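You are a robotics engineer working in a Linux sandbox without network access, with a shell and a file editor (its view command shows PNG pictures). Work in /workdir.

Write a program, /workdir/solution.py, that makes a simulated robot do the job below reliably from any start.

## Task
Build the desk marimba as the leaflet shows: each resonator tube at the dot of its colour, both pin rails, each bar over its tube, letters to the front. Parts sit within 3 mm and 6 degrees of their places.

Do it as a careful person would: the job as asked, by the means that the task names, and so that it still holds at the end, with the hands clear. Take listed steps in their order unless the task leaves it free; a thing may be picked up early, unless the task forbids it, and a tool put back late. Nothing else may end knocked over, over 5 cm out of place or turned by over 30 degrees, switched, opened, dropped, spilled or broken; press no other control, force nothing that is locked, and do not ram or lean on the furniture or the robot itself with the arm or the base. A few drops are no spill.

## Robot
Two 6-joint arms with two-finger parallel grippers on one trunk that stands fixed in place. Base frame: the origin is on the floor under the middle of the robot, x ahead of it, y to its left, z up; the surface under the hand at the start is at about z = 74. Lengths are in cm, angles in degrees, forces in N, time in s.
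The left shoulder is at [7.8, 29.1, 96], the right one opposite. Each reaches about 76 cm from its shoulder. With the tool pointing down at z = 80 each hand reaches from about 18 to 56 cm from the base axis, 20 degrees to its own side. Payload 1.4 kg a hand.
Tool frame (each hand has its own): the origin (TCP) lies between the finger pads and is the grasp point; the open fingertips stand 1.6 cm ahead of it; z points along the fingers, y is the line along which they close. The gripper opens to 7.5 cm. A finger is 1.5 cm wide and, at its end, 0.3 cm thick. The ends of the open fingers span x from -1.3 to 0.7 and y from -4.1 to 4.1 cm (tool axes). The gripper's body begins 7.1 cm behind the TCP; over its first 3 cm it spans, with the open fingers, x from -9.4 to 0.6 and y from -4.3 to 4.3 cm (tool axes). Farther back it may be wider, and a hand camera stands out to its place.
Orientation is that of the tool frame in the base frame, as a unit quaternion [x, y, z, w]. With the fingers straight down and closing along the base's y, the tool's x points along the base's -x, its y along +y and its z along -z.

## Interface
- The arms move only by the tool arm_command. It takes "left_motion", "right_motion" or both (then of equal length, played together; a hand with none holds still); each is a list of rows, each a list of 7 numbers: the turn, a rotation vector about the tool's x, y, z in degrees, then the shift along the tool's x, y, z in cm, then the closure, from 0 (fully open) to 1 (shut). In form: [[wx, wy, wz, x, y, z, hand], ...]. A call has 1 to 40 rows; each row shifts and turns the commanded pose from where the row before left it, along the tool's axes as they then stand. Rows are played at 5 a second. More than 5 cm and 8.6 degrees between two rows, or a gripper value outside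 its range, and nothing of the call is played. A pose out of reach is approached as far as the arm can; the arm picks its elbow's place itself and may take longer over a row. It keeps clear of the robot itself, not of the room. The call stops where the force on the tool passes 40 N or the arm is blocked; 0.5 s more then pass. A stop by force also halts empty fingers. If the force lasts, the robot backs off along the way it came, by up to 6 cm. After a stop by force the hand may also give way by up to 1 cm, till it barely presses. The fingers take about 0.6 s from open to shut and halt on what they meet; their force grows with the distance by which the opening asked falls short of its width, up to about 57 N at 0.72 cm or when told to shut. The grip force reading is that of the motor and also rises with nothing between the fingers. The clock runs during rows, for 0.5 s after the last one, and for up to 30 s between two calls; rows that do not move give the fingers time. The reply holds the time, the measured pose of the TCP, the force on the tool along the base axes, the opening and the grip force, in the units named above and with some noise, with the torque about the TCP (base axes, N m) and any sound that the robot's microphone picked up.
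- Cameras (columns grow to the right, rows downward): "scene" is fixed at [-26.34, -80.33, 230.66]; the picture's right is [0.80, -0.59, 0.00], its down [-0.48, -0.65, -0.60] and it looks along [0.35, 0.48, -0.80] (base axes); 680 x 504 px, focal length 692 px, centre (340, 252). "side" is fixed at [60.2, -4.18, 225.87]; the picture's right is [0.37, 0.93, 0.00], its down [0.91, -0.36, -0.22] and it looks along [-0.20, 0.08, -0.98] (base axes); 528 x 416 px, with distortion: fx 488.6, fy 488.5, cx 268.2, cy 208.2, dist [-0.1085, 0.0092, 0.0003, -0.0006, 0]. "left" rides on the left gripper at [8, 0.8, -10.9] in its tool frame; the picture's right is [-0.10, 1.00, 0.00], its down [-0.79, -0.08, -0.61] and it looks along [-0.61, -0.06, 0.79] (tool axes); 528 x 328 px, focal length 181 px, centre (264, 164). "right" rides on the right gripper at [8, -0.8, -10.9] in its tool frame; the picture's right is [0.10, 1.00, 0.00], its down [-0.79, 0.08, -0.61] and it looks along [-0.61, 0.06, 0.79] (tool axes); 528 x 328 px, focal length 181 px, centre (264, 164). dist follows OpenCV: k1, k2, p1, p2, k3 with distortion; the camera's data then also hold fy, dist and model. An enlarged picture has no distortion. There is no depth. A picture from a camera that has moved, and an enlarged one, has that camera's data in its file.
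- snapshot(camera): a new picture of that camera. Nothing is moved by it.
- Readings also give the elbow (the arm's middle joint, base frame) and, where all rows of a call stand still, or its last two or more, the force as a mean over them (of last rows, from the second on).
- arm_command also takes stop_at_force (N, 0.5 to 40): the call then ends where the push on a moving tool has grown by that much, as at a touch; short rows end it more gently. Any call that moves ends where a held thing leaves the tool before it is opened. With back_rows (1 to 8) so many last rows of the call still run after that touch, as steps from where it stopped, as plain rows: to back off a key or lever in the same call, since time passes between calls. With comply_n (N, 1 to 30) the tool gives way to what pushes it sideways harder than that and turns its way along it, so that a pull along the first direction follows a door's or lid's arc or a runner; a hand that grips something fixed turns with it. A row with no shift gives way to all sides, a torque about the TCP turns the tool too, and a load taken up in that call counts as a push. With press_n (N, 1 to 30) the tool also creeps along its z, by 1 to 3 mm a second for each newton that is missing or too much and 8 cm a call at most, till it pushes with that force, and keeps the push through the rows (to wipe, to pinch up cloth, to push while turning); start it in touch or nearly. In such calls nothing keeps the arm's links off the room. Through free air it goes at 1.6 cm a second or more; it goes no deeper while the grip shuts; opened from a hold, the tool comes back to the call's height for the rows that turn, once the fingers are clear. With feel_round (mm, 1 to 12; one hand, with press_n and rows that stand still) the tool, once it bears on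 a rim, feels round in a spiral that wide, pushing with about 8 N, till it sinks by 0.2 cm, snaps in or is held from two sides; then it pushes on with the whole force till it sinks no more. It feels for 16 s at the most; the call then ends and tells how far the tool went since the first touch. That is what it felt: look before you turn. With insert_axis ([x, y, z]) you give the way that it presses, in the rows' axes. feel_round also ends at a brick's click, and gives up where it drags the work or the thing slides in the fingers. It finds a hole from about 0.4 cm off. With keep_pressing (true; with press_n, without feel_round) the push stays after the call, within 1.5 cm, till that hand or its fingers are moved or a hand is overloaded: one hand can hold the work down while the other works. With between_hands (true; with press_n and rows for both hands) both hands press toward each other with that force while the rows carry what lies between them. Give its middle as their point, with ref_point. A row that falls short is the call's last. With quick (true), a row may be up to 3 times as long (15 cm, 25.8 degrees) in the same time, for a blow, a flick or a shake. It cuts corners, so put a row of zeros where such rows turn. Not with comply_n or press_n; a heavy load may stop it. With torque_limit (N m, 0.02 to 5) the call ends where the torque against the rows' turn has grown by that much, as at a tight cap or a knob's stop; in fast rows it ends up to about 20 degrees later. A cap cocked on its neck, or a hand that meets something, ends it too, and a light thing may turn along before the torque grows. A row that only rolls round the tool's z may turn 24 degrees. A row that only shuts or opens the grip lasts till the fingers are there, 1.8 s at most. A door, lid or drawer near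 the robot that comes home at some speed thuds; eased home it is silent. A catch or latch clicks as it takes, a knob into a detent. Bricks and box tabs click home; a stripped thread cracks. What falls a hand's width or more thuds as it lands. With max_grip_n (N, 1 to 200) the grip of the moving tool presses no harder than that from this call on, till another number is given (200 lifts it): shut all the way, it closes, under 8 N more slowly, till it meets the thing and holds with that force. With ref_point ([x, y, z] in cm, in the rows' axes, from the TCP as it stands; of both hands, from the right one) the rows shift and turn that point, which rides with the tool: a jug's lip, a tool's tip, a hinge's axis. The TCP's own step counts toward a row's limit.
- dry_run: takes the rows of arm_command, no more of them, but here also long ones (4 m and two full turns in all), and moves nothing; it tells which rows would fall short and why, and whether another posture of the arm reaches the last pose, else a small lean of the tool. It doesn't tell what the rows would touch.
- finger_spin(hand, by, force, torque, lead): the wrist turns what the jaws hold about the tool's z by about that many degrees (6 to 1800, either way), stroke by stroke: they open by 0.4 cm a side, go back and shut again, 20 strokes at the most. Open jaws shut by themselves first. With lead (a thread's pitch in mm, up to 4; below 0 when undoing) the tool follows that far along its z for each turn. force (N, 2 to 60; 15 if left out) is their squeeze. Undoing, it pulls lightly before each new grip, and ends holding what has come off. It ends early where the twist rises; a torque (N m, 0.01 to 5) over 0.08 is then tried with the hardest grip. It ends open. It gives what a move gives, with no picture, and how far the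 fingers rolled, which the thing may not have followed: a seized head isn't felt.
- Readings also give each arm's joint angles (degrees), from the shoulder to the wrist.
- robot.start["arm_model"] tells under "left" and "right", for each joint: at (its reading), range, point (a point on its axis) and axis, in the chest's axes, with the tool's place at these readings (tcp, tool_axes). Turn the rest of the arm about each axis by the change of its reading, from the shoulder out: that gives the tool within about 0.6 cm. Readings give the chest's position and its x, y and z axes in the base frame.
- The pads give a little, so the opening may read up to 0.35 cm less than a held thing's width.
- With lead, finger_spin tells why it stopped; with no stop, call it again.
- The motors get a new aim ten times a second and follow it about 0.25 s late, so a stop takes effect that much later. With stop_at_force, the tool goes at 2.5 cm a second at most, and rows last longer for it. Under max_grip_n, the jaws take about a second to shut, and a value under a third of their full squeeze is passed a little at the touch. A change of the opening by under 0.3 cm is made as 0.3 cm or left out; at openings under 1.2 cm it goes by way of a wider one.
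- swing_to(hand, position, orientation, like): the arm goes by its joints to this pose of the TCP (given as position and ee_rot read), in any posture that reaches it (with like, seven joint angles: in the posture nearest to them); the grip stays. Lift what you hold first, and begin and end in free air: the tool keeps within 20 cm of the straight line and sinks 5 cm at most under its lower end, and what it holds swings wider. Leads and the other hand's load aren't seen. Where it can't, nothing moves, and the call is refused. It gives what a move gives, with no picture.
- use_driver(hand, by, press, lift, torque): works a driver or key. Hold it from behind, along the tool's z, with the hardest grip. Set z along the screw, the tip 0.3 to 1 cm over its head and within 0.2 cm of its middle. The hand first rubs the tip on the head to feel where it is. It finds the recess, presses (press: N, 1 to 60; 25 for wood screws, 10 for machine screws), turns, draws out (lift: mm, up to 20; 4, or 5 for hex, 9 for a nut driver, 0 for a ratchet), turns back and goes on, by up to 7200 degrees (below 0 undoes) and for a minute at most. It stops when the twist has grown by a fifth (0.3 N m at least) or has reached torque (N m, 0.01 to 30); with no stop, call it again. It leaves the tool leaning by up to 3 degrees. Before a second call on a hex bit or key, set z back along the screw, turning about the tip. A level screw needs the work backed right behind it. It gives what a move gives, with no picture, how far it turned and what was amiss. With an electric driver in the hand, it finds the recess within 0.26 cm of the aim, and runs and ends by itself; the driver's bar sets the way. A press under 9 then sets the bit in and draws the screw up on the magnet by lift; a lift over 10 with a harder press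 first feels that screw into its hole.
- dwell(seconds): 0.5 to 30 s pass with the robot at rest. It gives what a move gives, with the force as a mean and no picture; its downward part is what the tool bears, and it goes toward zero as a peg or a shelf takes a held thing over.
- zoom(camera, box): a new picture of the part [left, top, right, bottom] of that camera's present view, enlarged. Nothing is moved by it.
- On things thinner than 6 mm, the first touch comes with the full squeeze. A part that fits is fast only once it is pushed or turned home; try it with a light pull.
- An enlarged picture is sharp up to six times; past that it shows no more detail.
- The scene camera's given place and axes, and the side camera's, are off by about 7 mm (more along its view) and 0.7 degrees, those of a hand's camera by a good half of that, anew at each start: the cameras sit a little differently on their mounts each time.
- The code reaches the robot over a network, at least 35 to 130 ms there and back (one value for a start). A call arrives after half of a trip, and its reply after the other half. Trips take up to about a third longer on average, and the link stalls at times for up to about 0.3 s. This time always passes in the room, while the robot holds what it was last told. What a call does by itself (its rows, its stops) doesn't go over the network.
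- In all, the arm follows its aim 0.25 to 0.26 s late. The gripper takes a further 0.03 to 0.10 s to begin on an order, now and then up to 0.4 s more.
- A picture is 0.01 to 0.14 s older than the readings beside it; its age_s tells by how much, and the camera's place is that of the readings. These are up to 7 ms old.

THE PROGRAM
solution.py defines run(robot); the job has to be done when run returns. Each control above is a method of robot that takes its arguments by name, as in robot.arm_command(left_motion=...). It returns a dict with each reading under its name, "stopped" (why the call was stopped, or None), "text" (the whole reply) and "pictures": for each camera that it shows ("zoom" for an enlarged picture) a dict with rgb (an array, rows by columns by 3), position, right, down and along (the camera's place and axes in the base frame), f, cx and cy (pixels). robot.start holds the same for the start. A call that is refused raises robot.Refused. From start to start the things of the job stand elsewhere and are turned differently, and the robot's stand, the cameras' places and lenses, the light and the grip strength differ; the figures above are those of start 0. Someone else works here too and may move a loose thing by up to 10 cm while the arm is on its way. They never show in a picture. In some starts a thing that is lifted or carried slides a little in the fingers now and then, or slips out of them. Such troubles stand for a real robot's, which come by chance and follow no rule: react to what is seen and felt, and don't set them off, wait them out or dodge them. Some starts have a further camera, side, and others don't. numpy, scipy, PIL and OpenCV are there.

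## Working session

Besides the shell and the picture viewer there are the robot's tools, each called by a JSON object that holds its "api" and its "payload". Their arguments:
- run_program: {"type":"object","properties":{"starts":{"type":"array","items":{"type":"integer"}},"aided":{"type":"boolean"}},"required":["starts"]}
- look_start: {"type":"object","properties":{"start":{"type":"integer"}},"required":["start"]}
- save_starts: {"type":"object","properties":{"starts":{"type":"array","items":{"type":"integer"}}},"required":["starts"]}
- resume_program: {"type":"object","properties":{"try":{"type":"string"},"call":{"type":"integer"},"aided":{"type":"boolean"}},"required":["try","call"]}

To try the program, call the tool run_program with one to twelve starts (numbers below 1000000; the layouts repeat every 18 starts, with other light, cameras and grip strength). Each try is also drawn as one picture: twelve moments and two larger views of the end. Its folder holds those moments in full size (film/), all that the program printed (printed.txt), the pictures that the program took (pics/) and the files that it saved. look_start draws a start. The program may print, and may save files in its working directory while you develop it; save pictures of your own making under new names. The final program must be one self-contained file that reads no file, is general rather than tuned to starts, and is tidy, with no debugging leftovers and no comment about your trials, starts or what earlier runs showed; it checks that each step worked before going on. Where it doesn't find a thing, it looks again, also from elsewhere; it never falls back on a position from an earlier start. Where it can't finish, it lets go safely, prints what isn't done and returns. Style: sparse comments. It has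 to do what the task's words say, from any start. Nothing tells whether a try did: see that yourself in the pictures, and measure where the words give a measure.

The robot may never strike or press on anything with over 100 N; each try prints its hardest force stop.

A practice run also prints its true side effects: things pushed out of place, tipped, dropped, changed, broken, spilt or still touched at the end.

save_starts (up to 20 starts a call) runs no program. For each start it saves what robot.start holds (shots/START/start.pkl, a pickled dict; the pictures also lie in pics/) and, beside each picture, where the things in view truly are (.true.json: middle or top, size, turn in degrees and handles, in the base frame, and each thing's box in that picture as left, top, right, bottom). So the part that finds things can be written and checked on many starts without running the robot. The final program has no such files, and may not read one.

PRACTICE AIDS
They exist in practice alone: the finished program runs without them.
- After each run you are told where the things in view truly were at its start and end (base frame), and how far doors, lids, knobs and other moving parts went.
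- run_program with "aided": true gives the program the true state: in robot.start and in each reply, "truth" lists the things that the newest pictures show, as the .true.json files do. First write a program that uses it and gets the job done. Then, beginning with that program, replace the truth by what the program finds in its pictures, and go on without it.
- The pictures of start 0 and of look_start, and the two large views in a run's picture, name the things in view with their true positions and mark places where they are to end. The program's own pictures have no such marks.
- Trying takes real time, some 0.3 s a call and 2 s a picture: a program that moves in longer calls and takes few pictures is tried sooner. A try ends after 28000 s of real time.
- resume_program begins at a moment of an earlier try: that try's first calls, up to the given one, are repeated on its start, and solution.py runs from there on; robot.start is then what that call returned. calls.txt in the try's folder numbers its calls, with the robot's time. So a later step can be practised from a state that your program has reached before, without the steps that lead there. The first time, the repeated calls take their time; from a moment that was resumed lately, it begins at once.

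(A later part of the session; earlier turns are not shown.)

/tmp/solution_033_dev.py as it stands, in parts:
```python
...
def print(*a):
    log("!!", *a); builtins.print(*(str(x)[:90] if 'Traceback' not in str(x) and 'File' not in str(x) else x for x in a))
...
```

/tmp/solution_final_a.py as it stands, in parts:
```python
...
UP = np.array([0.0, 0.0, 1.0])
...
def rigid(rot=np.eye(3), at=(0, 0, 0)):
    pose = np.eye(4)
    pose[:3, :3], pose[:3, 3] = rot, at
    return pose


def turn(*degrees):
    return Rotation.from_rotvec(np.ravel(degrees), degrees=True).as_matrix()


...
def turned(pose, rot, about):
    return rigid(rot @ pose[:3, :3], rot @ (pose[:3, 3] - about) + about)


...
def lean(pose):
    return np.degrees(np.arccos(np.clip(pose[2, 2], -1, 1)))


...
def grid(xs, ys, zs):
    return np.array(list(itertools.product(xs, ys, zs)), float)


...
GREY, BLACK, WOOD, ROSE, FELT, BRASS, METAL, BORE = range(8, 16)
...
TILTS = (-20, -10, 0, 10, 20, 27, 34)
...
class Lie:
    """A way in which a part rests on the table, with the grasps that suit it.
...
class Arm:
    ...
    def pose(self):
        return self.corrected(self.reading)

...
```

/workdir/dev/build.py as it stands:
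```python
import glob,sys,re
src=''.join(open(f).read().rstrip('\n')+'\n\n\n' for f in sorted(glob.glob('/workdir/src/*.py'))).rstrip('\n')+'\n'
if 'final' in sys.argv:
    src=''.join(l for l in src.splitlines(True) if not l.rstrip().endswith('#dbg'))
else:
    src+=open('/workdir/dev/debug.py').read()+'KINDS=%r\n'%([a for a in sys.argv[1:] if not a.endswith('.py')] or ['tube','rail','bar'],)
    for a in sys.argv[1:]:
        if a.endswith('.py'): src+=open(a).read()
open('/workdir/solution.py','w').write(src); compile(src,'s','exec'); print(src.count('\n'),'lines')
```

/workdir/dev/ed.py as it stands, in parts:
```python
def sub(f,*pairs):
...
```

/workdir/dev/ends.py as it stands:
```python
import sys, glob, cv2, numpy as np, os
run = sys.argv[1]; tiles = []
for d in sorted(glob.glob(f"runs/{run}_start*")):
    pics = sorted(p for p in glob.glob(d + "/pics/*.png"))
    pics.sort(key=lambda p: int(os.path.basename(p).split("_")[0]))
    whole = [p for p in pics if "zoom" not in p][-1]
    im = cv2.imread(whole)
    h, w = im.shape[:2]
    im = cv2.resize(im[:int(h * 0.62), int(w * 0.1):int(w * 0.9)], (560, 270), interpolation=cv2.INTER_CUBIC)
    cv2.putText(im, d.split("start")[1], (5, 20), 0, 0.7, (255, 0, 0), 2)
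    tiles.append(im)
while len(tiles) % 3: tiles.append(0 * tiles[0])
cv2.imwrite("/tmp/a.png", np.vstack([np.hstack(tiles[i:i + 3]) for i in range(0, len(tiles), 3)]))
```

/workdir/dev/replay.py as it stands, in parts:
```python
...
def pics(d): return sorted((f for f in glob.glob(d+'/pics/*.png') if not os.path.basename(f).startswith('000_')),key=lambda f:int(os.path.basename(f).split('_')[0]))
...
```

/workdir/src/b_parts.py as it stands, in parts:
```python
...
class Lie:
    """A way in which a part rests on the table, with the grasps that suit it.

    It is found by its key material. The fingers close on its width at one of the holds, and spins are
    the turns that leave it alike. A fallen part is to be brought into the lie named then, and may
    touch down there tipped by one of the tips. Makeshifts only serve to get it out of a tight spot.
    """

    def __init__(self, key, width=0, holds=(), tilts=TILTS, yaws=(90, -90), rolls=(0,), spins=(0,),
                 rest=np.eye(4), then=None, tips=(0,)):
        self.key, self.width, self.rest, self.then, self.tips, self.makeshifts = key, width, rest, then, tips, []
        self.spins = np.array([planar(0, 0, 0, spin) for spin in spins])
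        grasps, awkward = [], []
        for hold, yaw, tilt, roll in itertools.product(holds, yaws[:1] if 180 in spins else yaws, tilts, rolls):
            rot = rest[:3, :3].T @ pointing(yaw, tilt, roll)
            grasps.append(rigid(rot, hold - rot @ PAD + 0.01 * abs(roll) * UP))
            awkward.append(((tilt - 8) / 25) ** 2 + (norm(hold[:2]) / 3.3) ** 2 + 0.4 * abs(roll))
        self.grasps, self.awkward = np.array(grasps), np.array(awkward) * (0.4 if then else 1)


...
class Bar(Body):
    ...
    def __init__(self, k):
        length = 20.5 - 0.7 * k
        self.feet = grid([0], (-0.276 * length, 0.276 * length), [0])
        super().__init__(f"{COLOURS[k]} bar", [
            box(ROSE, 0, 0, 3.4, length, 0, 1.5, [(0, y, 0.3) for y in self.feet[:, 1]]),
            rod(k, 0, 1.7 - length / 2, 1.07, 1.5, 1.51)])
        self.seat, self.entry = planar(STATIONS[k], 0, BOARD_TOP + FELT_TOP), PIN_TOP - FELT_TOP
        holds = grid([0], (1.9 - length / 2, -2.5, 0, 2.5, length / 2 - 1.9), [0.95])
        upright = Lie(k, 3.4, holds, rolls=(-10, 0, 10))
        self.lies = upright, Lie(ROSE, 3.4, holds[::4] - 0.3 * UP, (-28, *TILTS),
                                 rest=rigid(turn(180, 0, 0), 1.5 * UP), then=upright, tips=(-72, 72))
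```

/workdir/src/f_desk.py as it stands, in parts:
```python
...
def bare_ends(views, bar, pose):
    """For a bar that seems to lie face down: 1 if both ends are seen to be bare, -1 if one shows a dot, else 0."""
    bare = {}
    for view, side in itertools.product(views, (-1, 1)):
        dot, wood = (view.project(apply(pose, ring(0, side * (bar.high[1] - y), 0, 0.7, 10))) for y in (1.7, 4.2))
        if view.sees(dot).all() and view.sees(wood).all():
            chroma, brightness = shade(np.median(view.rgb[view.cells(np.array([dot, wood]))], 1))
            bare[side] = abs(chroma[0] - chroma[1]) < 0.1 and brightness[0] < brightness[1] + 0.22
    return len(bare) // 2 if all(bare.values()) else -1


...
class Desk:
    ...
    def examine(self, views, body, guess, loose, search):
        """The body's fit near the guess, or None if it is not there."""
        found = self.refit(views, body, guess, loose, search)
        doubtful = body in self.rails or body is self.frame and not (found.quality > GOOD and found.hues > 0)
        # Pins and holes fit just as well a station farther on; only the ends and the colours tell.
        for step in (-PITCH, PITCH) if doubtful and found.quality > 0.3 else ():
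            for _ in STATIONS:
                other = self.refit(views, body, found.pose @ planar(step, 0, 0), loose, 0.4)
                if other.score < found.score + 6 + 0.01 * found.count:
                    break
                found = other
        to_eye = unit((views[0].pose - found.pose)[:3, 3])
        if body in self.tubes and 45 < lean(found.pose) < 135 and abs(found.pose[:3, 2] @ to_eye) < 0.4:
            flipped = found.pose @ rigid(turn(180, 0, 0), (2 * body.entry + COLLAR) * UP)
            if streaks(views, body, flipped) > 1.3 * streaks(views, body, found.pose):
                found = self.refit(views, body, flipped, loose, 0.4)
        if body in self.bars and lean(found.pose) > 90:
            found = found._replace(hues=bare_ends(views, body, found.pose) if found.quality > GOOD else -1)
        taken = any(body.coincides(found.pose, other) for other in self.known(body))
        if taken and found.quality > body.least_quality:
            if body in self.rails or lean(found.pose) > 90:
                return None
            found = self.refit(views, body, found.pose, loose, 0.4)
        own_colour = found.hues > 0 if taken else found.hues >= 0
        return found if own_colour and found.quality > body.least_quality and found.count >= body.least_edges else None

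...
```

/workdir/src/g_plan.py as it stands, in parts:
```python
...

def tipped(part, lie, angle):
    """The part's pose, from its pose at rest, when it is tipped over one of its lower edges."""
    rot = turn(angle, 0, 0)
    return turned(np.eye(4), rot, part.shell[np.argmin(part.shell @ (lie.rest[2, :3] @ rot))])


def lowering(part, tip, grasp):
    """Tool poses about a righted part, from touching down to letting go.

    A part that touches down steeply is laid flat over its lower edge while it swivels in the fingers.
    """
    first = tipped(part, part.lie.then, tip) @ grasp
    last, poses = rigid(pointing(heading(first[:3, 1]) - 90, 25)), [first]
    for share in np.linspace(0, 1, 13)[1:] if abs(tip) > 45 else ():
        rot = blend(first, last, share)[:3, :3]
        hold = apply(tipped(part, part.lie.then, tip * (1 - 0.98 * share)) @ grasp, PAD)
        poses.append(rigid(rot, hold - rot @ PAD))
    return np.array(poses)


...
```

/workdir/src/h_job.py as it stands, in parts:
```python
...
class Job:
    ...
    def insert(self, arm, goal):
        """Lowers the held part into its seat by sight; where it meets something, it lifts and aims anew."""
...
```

```bash
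cd /workdir && python3 dev/ends.py 037; ls runs/037_start310 runs/037_start310/film; ls runs/037_start310/pics | wc -l
```

```text
runs/037_start310:
calls.txt
film
film.png
pics
printed.txt
solution.py

runs/037_start310/film:
00_0s.png
01_62s.png
02_94s.png
03_149s.png
04_225s.png
05_355s.png
06_493s.png
07_724s.png
08_860s.png
09_1084s.png
10_1271s.png
11_1504s.png
938
```

View /tmp/a.png

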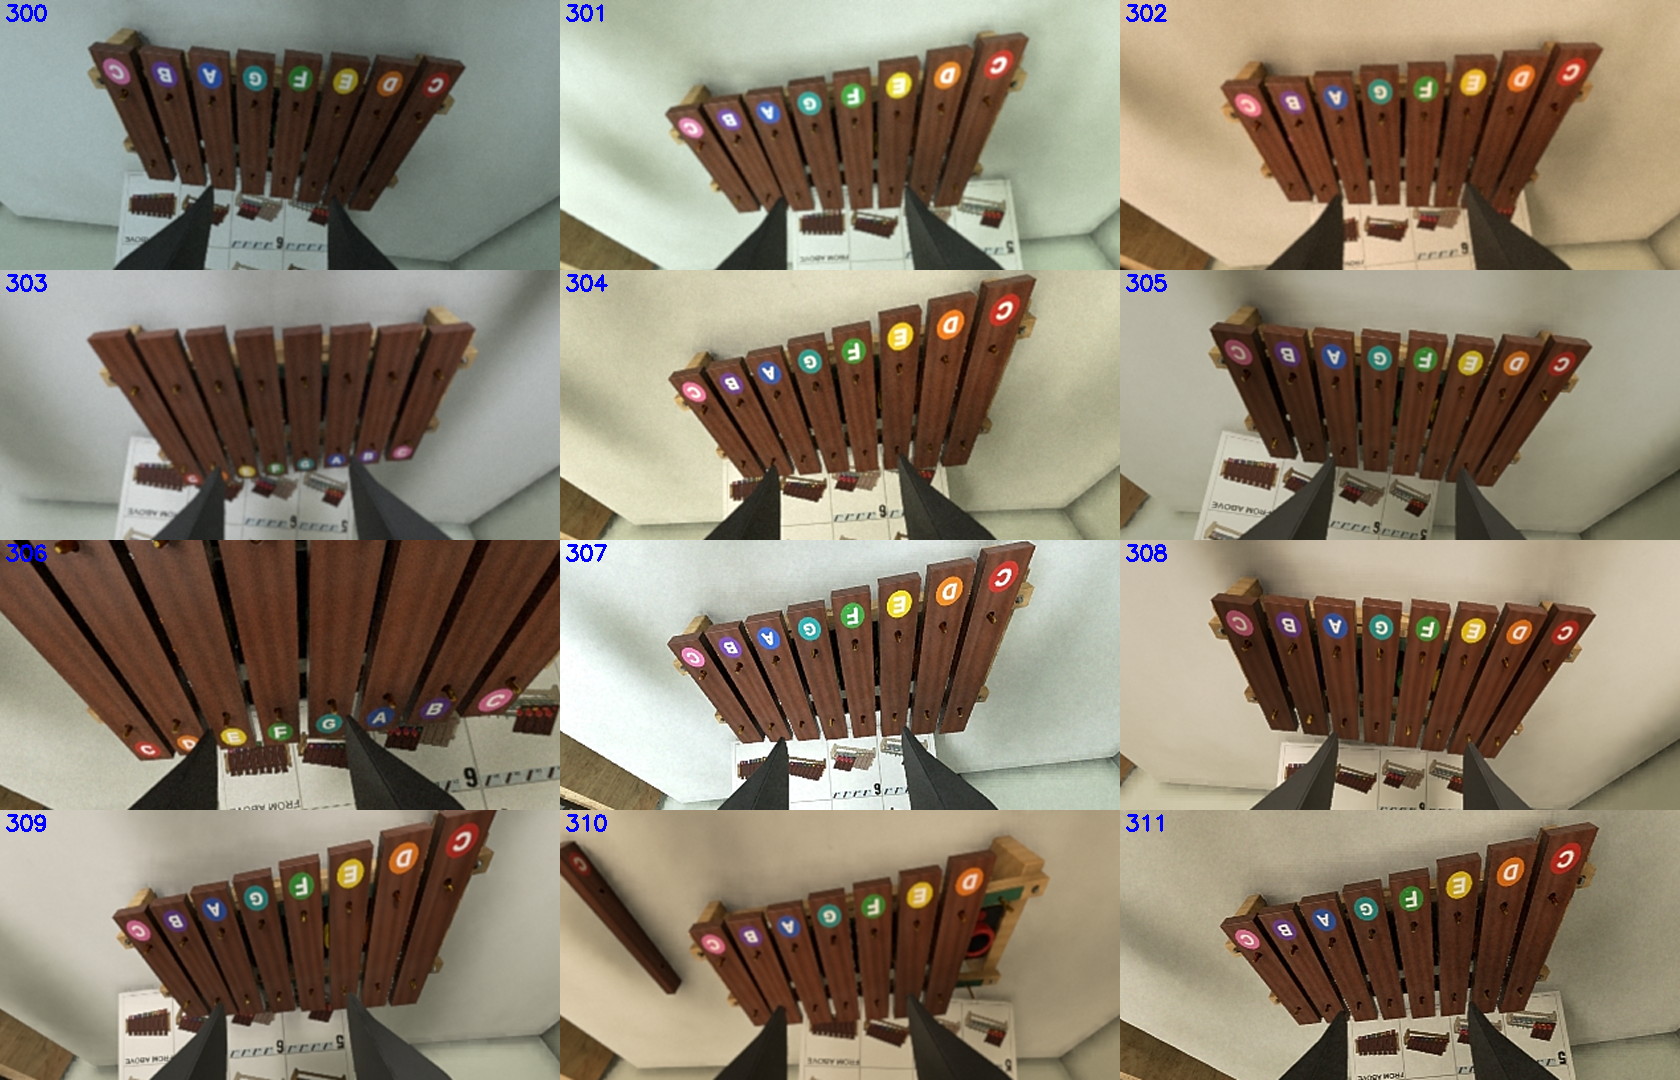

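View /workdir/runs/037_start310/film.png

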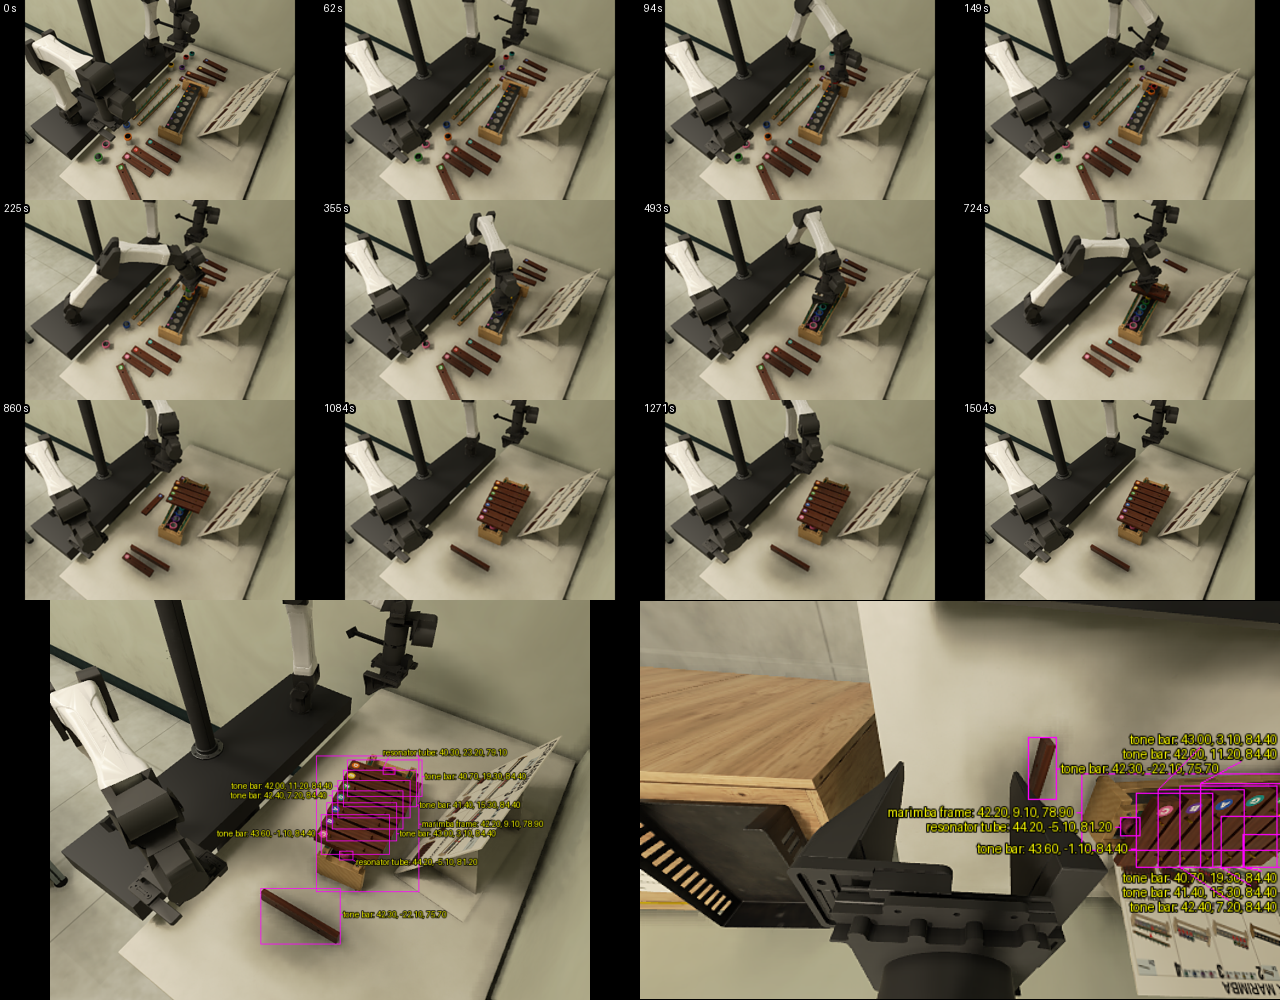

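```bash
cd /workdir && ls -lt dev | head -50; cat dev/debug.py; sed -n 1,5p runs/037_start310/calls.txt; ls runs | tail -30 | tr '\n' ' '; df -h . | tail -1
```

```text
total 236
-rw-r--r-- 1 agent agent  1151 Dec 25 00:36 entry2.py
-rwxr-xr-x 1 agent agent   218 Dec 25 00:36 ins
-rw-r--r-- 1 agent agent  1333 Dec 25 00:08 foot2.py
-rw-r--r-- 1 agent agent  1994 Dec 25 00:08 foot.py
-rw-r--r-- 1 agent agent  1707 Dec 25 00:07 drift.py
-rw-r--r-- 1 agent agent   931 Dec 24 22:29 light.py
-rw-r--r-- 1 agent agent   703 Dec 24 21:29 ends.py
-rw-r--r-- 1 agent agent    51 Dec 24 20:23 x_bars.py
-rw-r--r-- 1 agent agent  3392 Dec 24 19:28 plansim.py
-rw-r--r-- 1 agent agent  1106 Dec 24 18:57 noway.py
-rw-r--r-- 1 agent agent  1054 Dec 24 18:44 leant.py
-rw-r--r-- 1 agent agent  1078 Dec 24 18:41 forces.py
-rw-r--r-- 1 agent agent   462 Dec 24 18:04 x_make.py
-rw-r--r-- 1 agent agent  1728 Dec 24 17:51 entries.py
-rw-r--r-- 1 agent agent  1200 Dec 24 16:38 final.py
-rw-r--r-- 1 agent agent   554 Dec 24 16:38 touch.py
-rw-r--r-- 1 agent agent  1317 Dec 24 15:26 drops.py
-rw-r--r-- 1 agent agent  2734 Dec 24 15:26 debug.py
-rw-r--r-- 1 agent agent  1210 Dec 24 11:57 x_drop.py
-rw-r--r-- 1 agent agent   644 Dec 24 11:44 calls.py
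-rw-r--r-- 1 agent agent   743 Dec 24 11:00 why.py
-rw-r--r-- 1 agent agent  1928 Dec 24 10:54 bench_detect.py
-rw-r--r-- 1 agent agent  2998 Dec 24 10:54 data.py
-rw-r--r-- 1 agent agent   602 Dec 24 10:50 show_fit.py
-rw-r--r-- 1 agent agent  1235 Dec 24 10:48 bench_frame.py
-rw-r--r-- 1 agent agent   418 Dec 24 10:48 ed.py
-rw-r--r-- 1 agent agent  1158 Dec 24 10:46 colours.py
-rw-r--r-- 1 agent agent   917 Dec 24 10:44 crop.py
-rw-r--r-- 1 agent agent 58136 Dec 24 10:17 layouts.pkl
-rw-r--r-- 1 agent agent  1335 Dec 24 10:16 layouts.py
-rw-r--r-- 1 agent agent  2052 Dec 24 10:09 ov.py
-rw-r--r-- 1 agent agent  3259 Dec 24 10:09 cal.py
-rw-r--r-- 1 agent agent   900 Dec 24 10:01 jt.py
-rwxr-xr-x 1 agent agent   289 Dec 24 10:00 lg
-rw-r--r-- 1 agent agent  1195 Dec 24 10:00 replay.py
-rw-r--r-- 1 agent agent   565 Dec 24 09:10 build.py
-rw-r--r-- 1 agent agent  7473 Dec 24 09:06 boot.py
-rw-r--r-- 1 agent agent  1949 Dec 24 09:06 d_kin_old.py
-rw-r--r-- 1 agent agent 14906 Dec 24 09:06 c_vision_old.py
-rw-r--r-- 1 agent agent  1510 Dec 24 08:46 base0.py
-rw-r--r-- 1 agent agent   580 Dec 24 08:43 mont.py


# ================= development only
import pickle, time, traceback, builtins
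np.set_printoptions(precision=2, suppress=True, linewidth=250)
_T0 = time.time(); _LOG = None; _REC = None; FITS = []; GO_ON = False; MAX_CALLS = 1400
def log(*a):
    if _LOG: builtins.print("%4d %4.0fs" % (len(_REC.rec), time.time() - _T0), *a, file=_LOG, flush=True)
def print(*a):
    log("!!", *a); builtins.print(*(str(x)[:90] if 'Traceback' not in str(x) and 'File' not in str(x) else x for x in a))
def show(p):
    R = p[:3, :3] @ DOWNWARD if p[2, 2] < -.3 else p[:3, :3]
    y, r, t = Rotation.from_matrix(R).as_euler("ZXY", degrees=True)
    return "(%.1f %.1f %.1f y%.0f t%.0f r%.0f)" % (*p[:3, 3], y, -t, r)
def log_map(job):
    log("map", *(f"{b.name} {show(b.pose)};" for b in job.desk.known()))
def note_fit(views, body, bodies, others, found):
    FITS.append(dict(call=len(_REC.rec), name=body.name, views=[(v.number, v.pose, v.white, v.hidden) for v in views],
                     bodies=[(_KEY(s), p) for s, p in bodies], others=[(_KEY(s), p) for s, p in others], pose=found.pose, q=found.quality, n=found.count))
def _KEY(s): return (len(s), int(s[0].material), int(s[1].material))
_view_init = View.__init__
def _vi(self, picture, pose, white, hidden=()):
    _view_init(self, picture, pose, white, hidden); self.number = picture.get("number"); self.white = white
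    self.hidden = [cv2.convexHull(np.clip(self.project(c), -1e4, 1e4).astype(np.int32)) for c in hidden]
View.__init__ = _vi
class Recorder:
    def __init__(s, robot):
        s.r = robot; s.start = robot.start; s.Refused = robot.Refused; s.rec = []; s.npic = 0
    def __getattr__(s, name):
        def f(**k):
            if len(s.rec) > MAX_CALLS: raise KeyboardInterrupt
            r = getattr(s.r, name)(**k)
            keep = {a: b for a, b in r.items() if a != "pictures"}; keep["pictures"] = {}
            for c, p in (r.get("pictures") or {}).items():
                p["number"] = s.npic; s.npic += 1; keep["pictures"][c] = {a: b for a, b in p.items() if a != "rgb"}
            s.rec.append((name, k, keep))
            for line in r["text"].splitlines():
                if any(w in line.lower() for w in ("sound", "heard", "thud", "short", "stopped", "leant", "struck")): log("TEXT", line[:250])
            return r
        return f
_run = run
def run(robot):
    global _LOG, _REC
    _LOG = open("log.txt", "w"); _REC = Recorder(robot)
    try:
        _run(_REC)
    except KeyboardInterrupt:
        print("CUT")
    except Exception:
        print(traceback.format_exc()[-700:])
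    finally:
        pickle.dump((robot.start, _REC.rec), open("rec.pkl", "wb")); pickle.dump(FITS, open("fits.pkl", "wb"))
        log("cpu", time.process_time())
1 2.3 s arm_command
2 2.3 s snapshot
3 2.4 s zoom
4 4.8 s arm_command
5 5.0 s snapshot
032_start234 032_start235 032_start236 033_start237 033_start238 033_start239 033_start240 033_start241 033_start242 033_start243 033_start244 033_start245 033_start246 033_start247 033_start248 034_start240 035_start225 036_start236 037_start300 037_start301 037_start302 037_start303 037_start304 037_start305 037_start306 037_start307 037_start308 037_start309 037_start310 037_start311 /dev/vda        252G   19G   63G  23% /
```

```bash
cd /workdir && grep -n "#dbg" src/*.py | cut -c1-220; cat dev/ed.py; cat dev/lg
```

```text
src/e_arm.py:131:        log("travel", self.hand, show(end), "off", self.pose[:3, 3] - end[:3, 3], joint_angles(self.hand, self.reading).round())  #dbg
src/e_arm.py:178:        cv2.imwrite(f"tips_{self.hand}.png", brightest[..., ::-1])  #dbg
src/e_arm.py:189:        log("mount", self.hand, self.gap, place - self.mount[:3, 3], self.white)  #dbg
src/f_desk.py:129:        found = fit(views, bodies, pose, loose, [*others, ROBOT], search)  #dbg
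src/f_desk.py:130:        note_fit(views, body, [b[:2] for b in bodies], others, found)  #dbg
src/f_desk.py:131:        return found  #dbg
src/f_desk.py:206:        log("  sits", part.name, "%.2f/%d" % (found.quality, found.count), found.hues, *off)  #dbg
src/f_desk.py:232:            else:  #dbg
src/f_desk.py:233:                log("   missed", body.name)  #dbg
src/f_desk.py:242:        log("  observe", arm.hand, "level", error, *(f"| {b.name} {f.quality:.2f}/{f.count} {off_table(mend @ f.pose)}" for b, f in fits.items()))  #dbg
src/g_plan.py:162:        log("destination direct %.1f best %.1f" % (direct.min(), self.to_end.min()))  #dbg
src/g_plan.py:183:    log("plan", part.name, part.lies.index(part.lie), arm.hand, show(pose @ grasp), "makeshift", routes.index(route), "totals", np.array([s[0] for s in starts.values()]))  #dbg
src/h_job.py:74:        log_map(self)  #dbg
src/h_job.py:110:            log("  pick", height, "off", off, turn_of(inverse(arm.pose) @ target), "change", change[:3, 3], turn_of(change))  #dbg
src/h_job.py:131:        log("  at", (target - arm.pose)[:3, 3], arm.force)  #dbg
src/h_job.py:135:        log("  gap", arm.gap, arm.force)  #dbg
src/h_job.py:158:        d = inverse(arm.pose @ arm.grip) @ found.pose  #dbg
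src/h_job.py:159:        log("   grip %.2f/%d" % (found.quality, found.count), turn_of(d), d[:3, 3])  #dbg
src/h_job.py:189:        log("  put", show(part.pose), arm.force)  #dbg
src/h_job.py:207:        off = apply(inverse(found.pose) @ part.pose, part.feet) - apply(seat, part.feet)  #dbg
src/h_job.py:208:        log("  offsets %.2f/%d" % (found.quality, found.count), *(off - part.entry * UP), turn_of(inverse(seat) @ inverse(found.pose) @ part.pose), arm.force)  #dbg
src/h_job.py:209:        return off  #dbg
src/h_job.py:237:                log("  BLOCKED")  #dbg
src/h_job.py:336:            if step[0].name.split()[1] not in KINDS: continue  #dbg
src/h_job.py:340:                        log("=====", part.name)  #dbg
src/h_job.py:342:                        log("=====", part.name, "seated" if part.seated else "FAILED")  #dbg
src/h_job.py:346:                if GO_ON: break  #dbg
src/h_job.py:366:        log(traceback.format_exc())  #dbg
def sub(f,*pairs):
    import glob
    f=glob.glob('/workdir/src/'+f+'_*.py')[0] if len(f)==1 else f
    s=open(f).read()
    for a,b in zip(pairs[::2],pairs[1::2]):
        if isinstance(a,tuple):
            i=s.index(a[0]); j=s.index(a[1],i) if a[1] else len(s); s=s[:i]+(b[:-len(a[1])] if a[1] and b.endswith(a[1]) else b)+s[j:]
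        else:
            assert a in s,a; s=s.replace(a,b)
    open(f,'w').write(s)
#!/bin/bash
# lg RUN_START from to [width] [pattern]
n=$(printf %03d ${1%_*}); awk -v a=$2 -v b=$3 '$1>=a && $1<=b' /workdir/runs/${n}_start${1#*_}/log.txt | grep -E "${5:-.}" | sed -E 's/^ *([0-9]+) +[0-9]+s +/\1 /; s/ +/ /g; s/\[ /[/g; s/ \]/]/g; s/([[ -])0\./\1./g' | cut -c1-${4:-150}
```

```bash
cd /workdir && for f in replay.py x_drop.py x_make.py x_bars.py data.py why.py show_fit.py ov.py plansim.py; do echo "#### $f"; cat dev/$f; done; ls runs/037_start310/pics | sed -n '1,6p;500,506p'
```

```text
#### replay.py
"""replay.py RUN : runs the present solution.py on the recorded replies of that run (log in /tmp/replay)"""
import sys,glob,pickle,cv2,os
sys.path.insert(0,'/workdir')
def rundir(n):
    a=(str(n)+'_*').split('_'); return glob.glob(f'/workdir/runs/{int(a[0]):03d}_start{a[1]}')[0]
def pics(d): return sorted((f for f in glob.glob(d+'/pics/*.png') if not os.path.basename(f).startswith('000_')),key=lambda f:int(os.path.basename(f).split('_')[0]))
class Replay:
    class Refused(Exception): pass
    def __init__(s,n,upto=10**9):
        d=rundir(n); s.start,s.rec=pickle.load(open(d+'/rec.pkl','rb')); s.pics=pics(d); s.i=0; s.upto=upto
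    def __getattr__(s,name):
        def f(**k):
            if s.i>=min(len(s.rec),s.upto): raise SystemExit('end of record')
            n,k0,r=s.rec[s.i]; s.i+=1
            if n!=name: raise SystemExit(f'diverged at {s.i}: {name} vs {n}')
            for p in r['pictures'].values(): p['rgb']=cv2.imread(s.pics[p['number']])[:,:,::-1].copy()
            return r
        return f
if __name__=='__main__':
    import solution
    os.makedirs('/tmp/replay',exist_ok=True); os.chdir('/tmp/replay'); solution.run(Replay(sys.argv[1],*map(int,sys.argv[2:])))
#### x_drop.py
import os
_rng = np.random.default_rng(int.from_bytes(os.urandom(4), "little"))
DROPS = set()
_travel, _cmd = Arm.travel, None
class Dropper:
    def __init__(s, robot): s.r = robot; s.armed = False
    def __getattr__(s, n): return getattr(s.r, n)
    def arm_command(s, **k):
        if s.armed:
            key = next(a for a in k if a.endswith("motion")); rows = k[key]
            i = int(_rng.uniform() ** 1.3 * max(len(rows) - 2, 1))
            for r in rows[i:i + 2]: r[6] = 1 - (s.armed.width + 0.9) / 7.5
            rows += [[0, 0, 0, 0, 0, 0, 1]] * min(4, 40 - len(rows))
            log("!! DROP", s.armed.name, i, len(rows)); s.armed = False
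        return s.r.arm_command(**k)
def _t(self, target, level):
    if self.held in DROPS and norm((target - self.pose)[:3, 3]) > 3:
        DROPS.discard(self.held); self.robot.armed = self.held
    return _travel(self, target, level)
Arm.travel = _t
_job = Job.__init__
def _ji(self, robot):
    _job(self, Dropper(robot)); d = self.desk
    DROPS.update([*_rng.choice(d.tubes, NDROP[0], replace=False), *_rng.choice(d.rails, NDROP[1], replace=False), *_rng.choice(d.bars, NDROP[2], replace=False)])
Job.__init__ = _ji
NDROP = (2, 1, 2)
GO_ON = True
#### x_make.py
NDROP = (4, 0, 0); MAX_CALLS = 1000
_FORCE = {}
_fg = Route.first_grasp
def _f(self, used):
    r = _fg(self, used); lie = self.part.lie
    if lie.makeshifts:
        want = _FORCE.setdefault(self.part, [None, None, *lie.makeshifts][_rng.integers(2 + len(lie.makeshifts))])
        if self.lie is lie.makeshifts[-1]: _FORCE[self.part] = None
        if want and self.lie is not want: return (r[0] + 50, *r[1:])
    return r
Route.first_grasp = _f
GO_ON = False
#### x_bars.py
NDROP = (0, 1, 4); MAX_CALLS = 1100; GO_ON = False
#### data.py
"""helpers on recorded runs"""
import sys,pickle,cv2,numpy as np,functools,glob
sys.path[:0]=['/workdir','/workdir/dev']
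from replay import rundir,pics
import solution as S
S.note_fit=lambda *a:None
class Run:
    def __init__(s,name):
        s.name=name; d=rundir(name); s.P=pics(d); s.F=pickle.load(open(d+'/fits.pkl','rb')); s.start,s.rec=pickle.load(open(d+'/rec.pkl','rb'))
        if int(name.split('_')[0])<=13:
            Q=S.planar(0,0,0,-90); cv=lambda L:[(k,p@Q if k[2]==S.FELT else p) for k,p in L]
            for f in s.F:
                f['others']=cv(f['others']); f['bodies']=f['bodies'][:1]+cv(f['bodies'][1:])
                if 'rail' in f['name']: f['pose']=f['pose']@Q
        s.meta={p['number']:p for _,_,r in s.rec for p in r['pictures'].values()}
    def view(s,n,pose,white,hidden):
        v=S.View({**s.meta[n],'rgb':cv2.imread(s.P[n])[:,:,::-1]},pose,white)
        for h in hidden: cv2.fillConvexPoly(v.free,h,0)
        return v
    def views(s,f): return [s.view(*v) for v in f['views']]
    def at(s,call,name=''):
        c=min((f['call'] for f in s.F if name in f['name']),key=lambda c:abs(c-call))
        return [f for f in s.F if f['call']==c and name in f['name']]
    def desk(s,f):
        """the map as it was at that fit"""
        D=S.Desk(); body=next(b for b in [D.frame,*D.parts] if b.name==f['name']); used={body}
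        def take(k):
            b=next(b for b in [D.frame,*D.parts] if S._KEY(b.solids)[1:]==k[1:] and b not in used); used.add(b); return b
        for k,p in f['others']: take(k).pose=p
        body.pose=f['pose']
        for k,p in f['bodies'][1:]:
            b=take(k); b.pose=f['pose']@p
        if D.frame.pose is not None:
            a,b=D.rails
            near=lambda x,y: x.pose is not None and np.linalg.norm((D.frame.pose@y.seat-x.pose)[:3,3])<.01
            if near(a,b) or near(b,a): a.pose,b.pose=b.pose,a.pose; body={a:b,b:a}.get(body,body)
            for b in D.parts: b.seated=near(b,b)
        return D,body
def draw(v,bodies,others,sc=1,box=None,text=''):
    im=np.clip(v.rgb[...,::-1]*170,0,255).astype(np.uint8); im=(255*(im/255.)**.75).astype(np.uint8)
    ed=S.visible_edges(v,bodies,others); Q=v.project(ed.points); o=np.zeros(2)
    if box:
        c=(Q.min(0)+Q.max(0))/2; h=np.ptp(Q,axis=0).max()/2+8; sc=box/2/h; o=c-h
        im=cv2.warpAffine(im,np.array([[sc,0,(.5-o[0])*sc-.5],[0,sc,(.5-o[1])*sc-.5]]),(box,box),flags=cv2.INTER_CUBIC)
    else: im=cv2.resize(im,None,fx=sc,fy=sc,interpolation=cv2.INTER_CUBIC)
    if len(Q):
        off,su=S.match_edges(v,ed,3)
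        for q,e,s in zip((Q-o)*sc,off,su):
            cv2.circle(im,(int((q[0]-.5)*16),int((q[1]-.5)*16)),16,(0,255,0) if s>.12 and abs(e)<1.2 else (0,255,255) if s>.12 else (0,0,255),-1,cv2.LINE_AA,4)
    cv2.putText(im,text,(3,12),0,.4,(255,255,0)); return im
def sheet(ims,cols):
    while len(ims)%cols: ims.append(ims[0]*0)
    cv2.imwrite('/tmp/a.png',np.vstack([np.hstack(ims[i:i+cols]) for i in range(0,len(ims),cols)]))
#### why.py
"""why.py RUN:call:name ... candidates and their fits"""
exec(open('/workdir/dev/data.py').read())
ims=[]; get=functools.cache(Run)
for a in sys.argv[1:]:
    run,c,name=a.split(':'); R=get(run); f=R.at(int(c))[-1]; V=R.views(f); D,b=R.desk(f)
    if f['q']<.6: b.pose=None
    b=next(b for b in [D.frame,*D.parts] if b.name==name); b.pose=None; got=[]
    S.note_fit=lambda v,b,bo,o,r:got.append(r); r=D.detect(V,b)
    print(a,bool(r),*[f'{S.show(g.pose)[:22]} {g.quality:.2f}/{g.count}/{g.score:.0f};' for g in got[:5]])
    g=r or max(got,key=lambda g:g.quality,default=None); v=V[0]
    im=draw(v,[(b.solids,g.pose if g else S.planar(0,0,300))],[(o.solids,o.pose) for o in D.known(b)]+[S.ROBOT],sc=.8,text=a); ims.append(im)
sheet(ims,3)
#### show_fit.py
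"""show_fit.py cols scale search RUN:call[:name] ... refit with the present code"""
exec(open('/workdir/dev/data.py').read())
ims=[]; get=functools.cache(Run)
for a in sys.argv[4:]:
    run,c,name=(a.split(':')+['frame'])[:3]; R=get(run)
    f=R.at(int(c),name)[-1]; V=R.views(f); D,b=R.desk(f); r=D.refit(V,b,b.pose,(1,1,1,.3,.3,.3),float(sys.argv[3])); D.move(b,r.pose); own=[b,*D.carried_by(b)]
    ims.append(draw(V[-1],[(o.solids,o.pose) for o in own],[(o.solids,o.pose) for o in D.known() if o not in own],sc=float(sys.argv[2]),text=f'{a} {r.quality:.2f}/{r.count}'))
sheet(ims,int(sys.argv[1]))
#### ov.py
"""ov.py RUN cols scale call[:name[:view]] ... : overlays of the recorded fits -> /tmp/a.png"""
import sys,pickle,cv2,numpy as np
sys.path[:0]=['/workdir','/workdir/dev']
from replay import *; import solution as S
d=rundir(sys.argv[1]); cols=int(sys.argv[2]); sc=float(sys.argv[3]); P=pics(d); F=pickle.load(open(d+'/fits.pkl','rb')); start,rec=pickle.load(open(d+'/rec.pkl','rb'))
meta={p['number']:p for _,_,r in rec for p in r['pictures'].values()}
D=S.Desk(); SOL={S._KEY(b.solids)[1:]:b.solids for b in [D.frame,*D.parts]}
def view(n,pose,white,hidden):
    v=S.View({**meta[n],'rgb':cv2.imread(P[n])[:,:,::-1]},pose,white)
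    for h in hidden: cv2.fillConvexPoly(v.free,h,0)
    return v
ims=[]
for a in sys.argv[4:]:
    a=a.split(':')+['','']; call=min((f['call'] for f in F if a[1] in f['name']),key=lambda c:abs(c-int(a[0]))); fs=[f for f in F if f['call']==call and a[1] in f['name']]
    best={}
    for f in fs:
        if f['name'] not in best or f['q']>=best[f['name']]['q']: best[f['name']]=f
    for vi in ([int(a[2])] if a[2] else range(len(fs[0]['views']))):
        im=cv2.resize(cv2.imread(P[fs[0]['views'][vi][0]]),None,fx=sc,fy=sc,interpolation=cv2.INTER_CUBIC)
        for h in fs[0]['views'][vi][3]: cv2.polylines(im,[(h*sc).astype(np.int32)],True,(255,128,0))
        for f in best.values():
            v=view(*f['views'][vi]); ed=S.visible_edges(v,[(SOL[k[1:]],f['pose']@p) for k,p in f['bodies']],[(SOL[k[1:]],p) for k,p in f['others']]); X=ed.points
            if not len(X): continue
            off,su=S.match_edges(v,ed,3)
            for q,e,s in zip(v.project(X),off,su):
                cv2.circle(im,(int((q[0]*sc-.5)*16),int((q[1]*sc-.5)*16)),14,(0,255,0) if s>.12 and abs(e)<1.2 else (0,255,255) if s>.12 else (0,0,255),-1,cv2.LINE_AA,4)
        cv2.putText(im,f"{call} "+' '.join(f"{f['name']} {f['q']:.2f}" for f in best.values()),(3,12),0,.4,(255,255,0)); ims.append(im)
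while len(ims)%cols: ims.append(ims[0]*0)
cv2.imwrite('/tmp/a.png',np.vstack([np.hstack(ims[i:i+cols]) for i in range(0,len(ims),cols)]))
#### plansim.py
"""plansim.py threshold layouts...  |  plansim.py fall kind count layouts..."""
import sys,pickle,time; sys.path.insert(0,'/workdir')
from solution import *
import builtins; print=builtins.print
L=pickle.load(open('/workdir/dev/layouts.pkl','rb'))
class A(Arm):
    def __init__(s,h): s.hand=h; s.postures,s.errors,s.weights=np.zeros((0,6)),np.zeros((0,3)),np.zeros((0,3))
def layout(s):
    d=Desk()
    for b in [d.frame,*d.parts]: b.pose=L[s][b.name]@(planar(0,0,0,-90) if b in d.rails else np.eye(4)) if L[s][b.name] is not None else None
    if s in (0,2,7,9,16): d.rails[1].pose=planar({0:18.5,2:20,7:17.9,9:23,16:19}[s],d.rails[0].pose[1,3],TABLE,90)
    if s==14: d.bars[7].pose=planar(45,-45,TABLE,-90)
    d.area=cv2.convexHull(np.vstack([apply(b.pose,b.shell) for b in d.known()])[:,:2].astype(np.float32))[:,0]
    Y=np.vstack([apply(b.pose,b.shell) for b in d.known()])[:,1]; d.wall=np.median([d.frame.pose[1,3],Y.mean(),(Y.min()+Y.max())/2])+DESK_WIDTH/2
    return d
def carry_out(d,arms,p,stop=lambda p:False):
    txt=''; worst=0
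    for i in range(8):
        p.find_lie()
        if stop(p): return txt,worst,i
        try:
            r,arm,p.pose,g=plan(d,arms,p,[]); arm.grip=inverse(g); c1=r.strain(arm,p.pose@g,3); goal=r.goal(arm)
        except Setback as e: return txt+' NOWAY',99,i
        seat=goal.final and not p.lie.then
        end=goal.pose@(lowering(p,goal.tip,g)[0] if goal.tip else g)
        c2=r.strain(arm,raised(end,.4*seat),p.entry+2 if seat else 3); worst=max(worst,c1,c2)
        txt+=('' if r.lie is p.lie else ' M%d'%p.lie.makeshifts.index(r.lie))+' %s[%s c%.0f>%s c%.0f tip%d]'%(arm.hand[0],show(p.pose@g),c1,show(end),c2,goal.tip); p.pose=goal.pose
        if seat: return txt,worst,i+1
    return txt,99,8
if __name__=='__main__':
  fall=sys.argv[1]=='fall'
  for s in map(int,sys.argv[4 if fall else 2:]):
    d=layout(s); arms=[A(h) for h in HANDS]; t0=time.time(); out=[]; moves=0; rng=np.random.default_rng(s)
    rails=sorted(d.rails,key=lambda r:-(d.frame.pose@r.seat)[0,3]); rails[0].pose,rails[1].pose=sorted((r.pose for r in rails),key=lambda p:-p[0,3])
    if fall:
        kind=[p for p in d.tubes+rails+d.bars if sys.argv[2] in p.name]; pick=list(rng.choice(kind,int(sys.argv[3])))
    for p in d.tubes+rails+d.bars:
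        if fall:
            home=p.pose
            for _ in range(pick.count(p)):
                for _ in range(500):
                    lie=rng.choice(p.lies[1:]); yaw=rng.uniform(0,360) if p in d.tubes else heading(home[:3,0])+rng.normal()*8+180*rng.integers(2)
                    p.pose=planar(*(home[:3,3]+rng.normal(size=3)*(3,3,0)),yaw)@lie.rest; pts=apply(p.pose,p.shell)
                    if d.room(pts,p).min()>.1 and pts[:,0].min()>15: break
                t0=time.time(); txt,worst,n=carry_out(d,arms,p,lambda p:not p.lie.then)
                print(s,p.name,p.lies.index(lie),'n',n,'worst %.0f %.0fs'%(worst,time.time()-t0),re.sub(r'\.\d| r-?0','',txt) if (re:=__import__('re')) else '',show(p.pose) if worst==99 else '',flush=True)
        else:
            txt,worst,n=carry_out(d,arms,p); moves+=n
            if worst>float(sys.argv[1]) or n>2: out.append(p.name[:3]+p.name.split()[1][0].upper()+__import__('re').sub(r'\.\d| r-?0| tip0','',txt))
        p.seated=True; d.move(d.frame,d.frame.pose)
    if not fall: print(s,'moves',moves,'%.0fs'%(time.time()-t0),' | '.join(out),flush=True)
000_left.json
000_left.png
000_right.json
000_right.png
000_scene.json
000_scene.png
548_left.png
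550_zoom.json
550_zoom.png
553_zoom.json
553_zoom.png
555_zoom.json
555_zoom.png
```

```bash
cd /workdir && rm -rf /tmp/src_037 && cp -r src /tmp/src_037 && python3 - <<'E'
import sys; sys.path.insert(0,'dev')
from ed import sub
sub('b',
"""    the turns that leave it alike. A fallen part is to be brought into the lie named then, and may
    touch down there tipped by one of the tips. Makeshifts only serve to get it out of a tight spot.
""",
"""    the turns that leave it alike. A fallen part is to be brought into the lie named then, and may touch
    down there tipped about the hinge by one of the tips. Makeshifts only serve to get it out of a tight spot.
""",
"""                 rest=np.eye(4), then=None, tips=(0,)):
        self.key, self.width, self.rest, self.then, self.tips, self.makeshifts = key, width, rest, then, tips, []
""",
"""                 rest=np.eye(4), then=None, tips=(0,), hinge=(1, 0, 0)):
        self.key, self.width, self.rest, self.makeshifts = key, width, rest, []
        self.then, self.tips, self.hinge = then, tips, np.array(hinge)
""",
"""        self.lies = upright, Lie(ROSE, 3.4, holds[::4] - 0.3 * UP, (-28, *TILTS),
                                 rest=rigid(turn(180, 0, 0), 1.5 * UP), then=upright, tips=(-72, 72))
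""",
"""        inverted = Lie(ROSE, 3.4, holds[::4] - 0.3 * UP, (-28, *TILTS),
                       rest=rigid(turn(180, 0, 0), 1.5 * UP), then=upright, tips=(-72, 72))
        on_edge = [Lie(ROSE, 1.5, grid([-0.9 * side], (-3.5, 0, 3.5), [0.75]), rest=rigid(turn(0, 90 * side, 0), 1.7 * UP),
                       then=upright, tips=(42 * side,), hinge=(0, 1, 0)) for side in (-1, 1)]
        self.lies = upright, inverted, *on_edge
""")
sub('g',
'''def tipped(part, lie, angle):
    """The part's pose, from its pose at rest, when it is tipped over one of its lower edges."""
    rot = turn(angle, 0, 0)
    return turned(np.eye(4), rot, part.shell[np.argmin(part.shell @ (lie.rest[2, :3] @ rot))])
''','''def tipped(part, angle):
    """The righted part's pose, from its pose at rest, when it is tipped over one of its lower edges."""
    rot = turn(angle * part.lie.hinge)
    return turned(np.eye(4), rot, part.shell[np.argmin(part.shell @ (part.lie.then.rest[2, :3] @ rot))])
''',"tipped(part, part.lie.then, tip","tipped(part, tip")
sub('f',"if body in self.bars and lean(found.pose) > 90:","if body in self.bars and found.pose[:3, 2] @ to_eye < -0.15:",
'"""For a bar that seems to lie face down: 1 if','"""For a bar that seems to face away: 1 if')
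E
python3 dev/build.py; awk 'length>120 && !/#dbg/' src/*.py; python3 dev/plansim.py fall bar 4 4 13 1 2>&1 | cut -c1-200; grep -n "" runs/037_start310/calls.txt | awk '{print $2}' | sed -n '330,420p' | tr '\n' ' '
```

```text
1764 lines
        on_edge = [Lie(ROSE, 1.5, grid([-0.9 * side], (-3.5, 0, 3.5), [0.75]), rest=rigid(turn(0, 90 * side, 0), 1.7 * UP),
4 teal bar 3 n 1 worst 1 2s  r[(39 -14 77 y6 t20) c0>(25 -12 77 y60 t20 r48) c1 tip42] 
4 blue bar 2 n 1 worst 1 2s  l[(41 57 77 y-20 t-0) c0>(29 41 77 y30 t-0 r48) c1 tip-42] 
4 pink bar 3 n 1 worst 0 3s  r[(33 -21 77 y4 t10) c0>(35 -23 77 y45 t10 r-48) c0 tip42] 
4 pink bar 2 n 1 worst 0 3s  r[(35 -30 77 y-2 t10) c0>(35 -23 77 y45 t10 r-48) c0 tip-42] 
13 purple bar 1 n 1 worst 7 1s  l[(36 34 75 y1 t34) c1>(26 22 88 y105 t106) c7 tip-72] 
13 purple bar 3 n 1 worst 0 2s  l[(41 34 77 y-4 t10) c0>(35 37 77 y30 t10 r-48) c0 tip42] 
13 purple bar 3 n 1 worst 2 2s  l[(45 31 77 y6 t-0) c2>(32 38 77 y15 t0 r-48) c1 tip42] 
13 pink bar 3 n 1 worst 0 3s  r[(31 -23 77 y-4 t10) c0>(35 -22 77 y60 t10 r-48) c0 tip42] 
1 green bar 1 n 2 worst 4 2s  r[(54 -39 75 y1 t10) c0>(25 -1 75 y90 t10) c0 tip0] r[(25 -0 75 y90 t-20) c4>(29 13 89 y90 t-92) c1 tip-72] 
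1 teal bar 1 n 2 worst 4 2s  r[(37 -18 75 y-2 t34) c2>(29 2 75 y90 t34) c1 tip0] l[(29 2 75 y-90 t-20) c4>(32 -11 89 y-90 t-92) c0 tip72] 
1 purple bar 3 n 1 worst 0 3s  l[(42 29 77 y-1 t10) c0>(35 27 77 y30 t10 r-48) c0 tip42] 
1 pink bar 2 n 1 worst 0 3s  r[(43 -28 77 y-9 t10) c0>(29 -15 77 y30 t10 r48) c0 tip-42] 
445.3 448.5 448.5 451.5 453.6 453.7 453.8 456.3 456.3 456.4 458.1 458.1 458.2 459.9 460.0 460.0 462.0 463.5 463.6 463.6 467.2 467.3 469.7 469.7 471.4 471.4 473.0 475.4 476.6 476.6 476.6 479.6 479.6 482.2 482.2 482.3 484.6 486.8 486.8 486.9 488.6 488.7 488.7 490.5 490.5 490.6 492.5 494.1 494.1 494.3 496.9 498.2 498.3 498.4 498.4 507.3 509.9 510.0 513.1 513.1 514.9 515.0 516.5 518.7 519.8 519.9 522.0 523.1 524.3 526.0 527.8 527.9 527.9 528.0 536.4 536.5 536.5 536.6 542.9 542.9 542.9 543.0 550.9 551.0 551.0 551.1 555.4 555.4 555.5 555.5 560.3 
```

```bash
cd /workdir && sed -n '395,470p' runs/037_start310/calls.txt | awk '{printf "%s:%s:%s ", $1,$2,substr($4,1,1)}'; echo; python3 - <<'E'
import sys,cv2,numpy as np; sys.path.insert(0,'/workdir/dev')
from replay import pics
P=pics('/workdir/runs/037_start310'); C=[l.split() for l in open('/workdir/runs/037_start310/calls.txt')]
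C=[c for c in C if c[3] in('snapshot','zoom')]; print(len(P),len(C))
ims=[]
for p,c in zip(P,C):
    if c[3]=='snapshot' and 380<int(c[0])<470:
        im=cv2.resize(cv2.imread(p),(396,246),interpolation=cv2.INTER_AREA); cv2.putText(im,c[0]+' '+p.split('_')[-1],(3,14),0,.5,(255,0,0),2); ims.append(im)
ims=ims[:20]
while len(ims)%4: ims.append(ims[0]*0)
cv2.imwrite('/tmp/a.png',np.vstack([np.hstack(ims[i:i+4]) for i in range(0,len(ims),4)]))
E
```

```text
395:519.9:z 396:522.0:a 397:523.1:a 398:524.3:a 399:526.0:a 400:527.8:a 401:527.9:s 402:527.9:z 403:528.0:z 404:536.4:a 405:536.5:s 406:536.5:z 407:536.6:z 408:542.9:a 409:542.9:s 410:542.9:z 411:543.0:z 412:550.9:a 413:551.0:s 414:551.0:z 415:551.1:z 416:555.4:a 417:555.4:s 418:555.5:z 419:555.5:z 420:560.3:a 421:560.3:s 422:560.4:z 423:560.5:z 424:565.7:a 425:565.7:s 426:565.8:z 427:565.8:z 428:571.0:a 429:571.1:s 430:571.1:z 431:571.2:z 432:575.2:a 433:578.3:a 434:578.3:s 435:578.4:z 436:578.4:z 437:585.6:a 438:585.6:s 439:585.7:z 440:585.7:z 441:593.9:a 442:594.0:s 443:594.0:z 444:594.1:z 445:602.3:a 446:602.3:s 447:602.4:z 448:602.5:z 449:611.2:a 450:611.2:s 451:611.3:z 452:611.4:z 453:620.1:a 454:620.2:s 455:620.3:z 456:620.3:z 457:627.6:a 458:627.6:s 459:627.7:z 460:627.7:z 461:634.5:a 462:634.5:s 463:634.6:z 464:634.6:z 465:643.2:a 466:643.2:s 467:646.2:a 468:646.3:s 469:648.1:a 470:648.2:z 
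465 465
```

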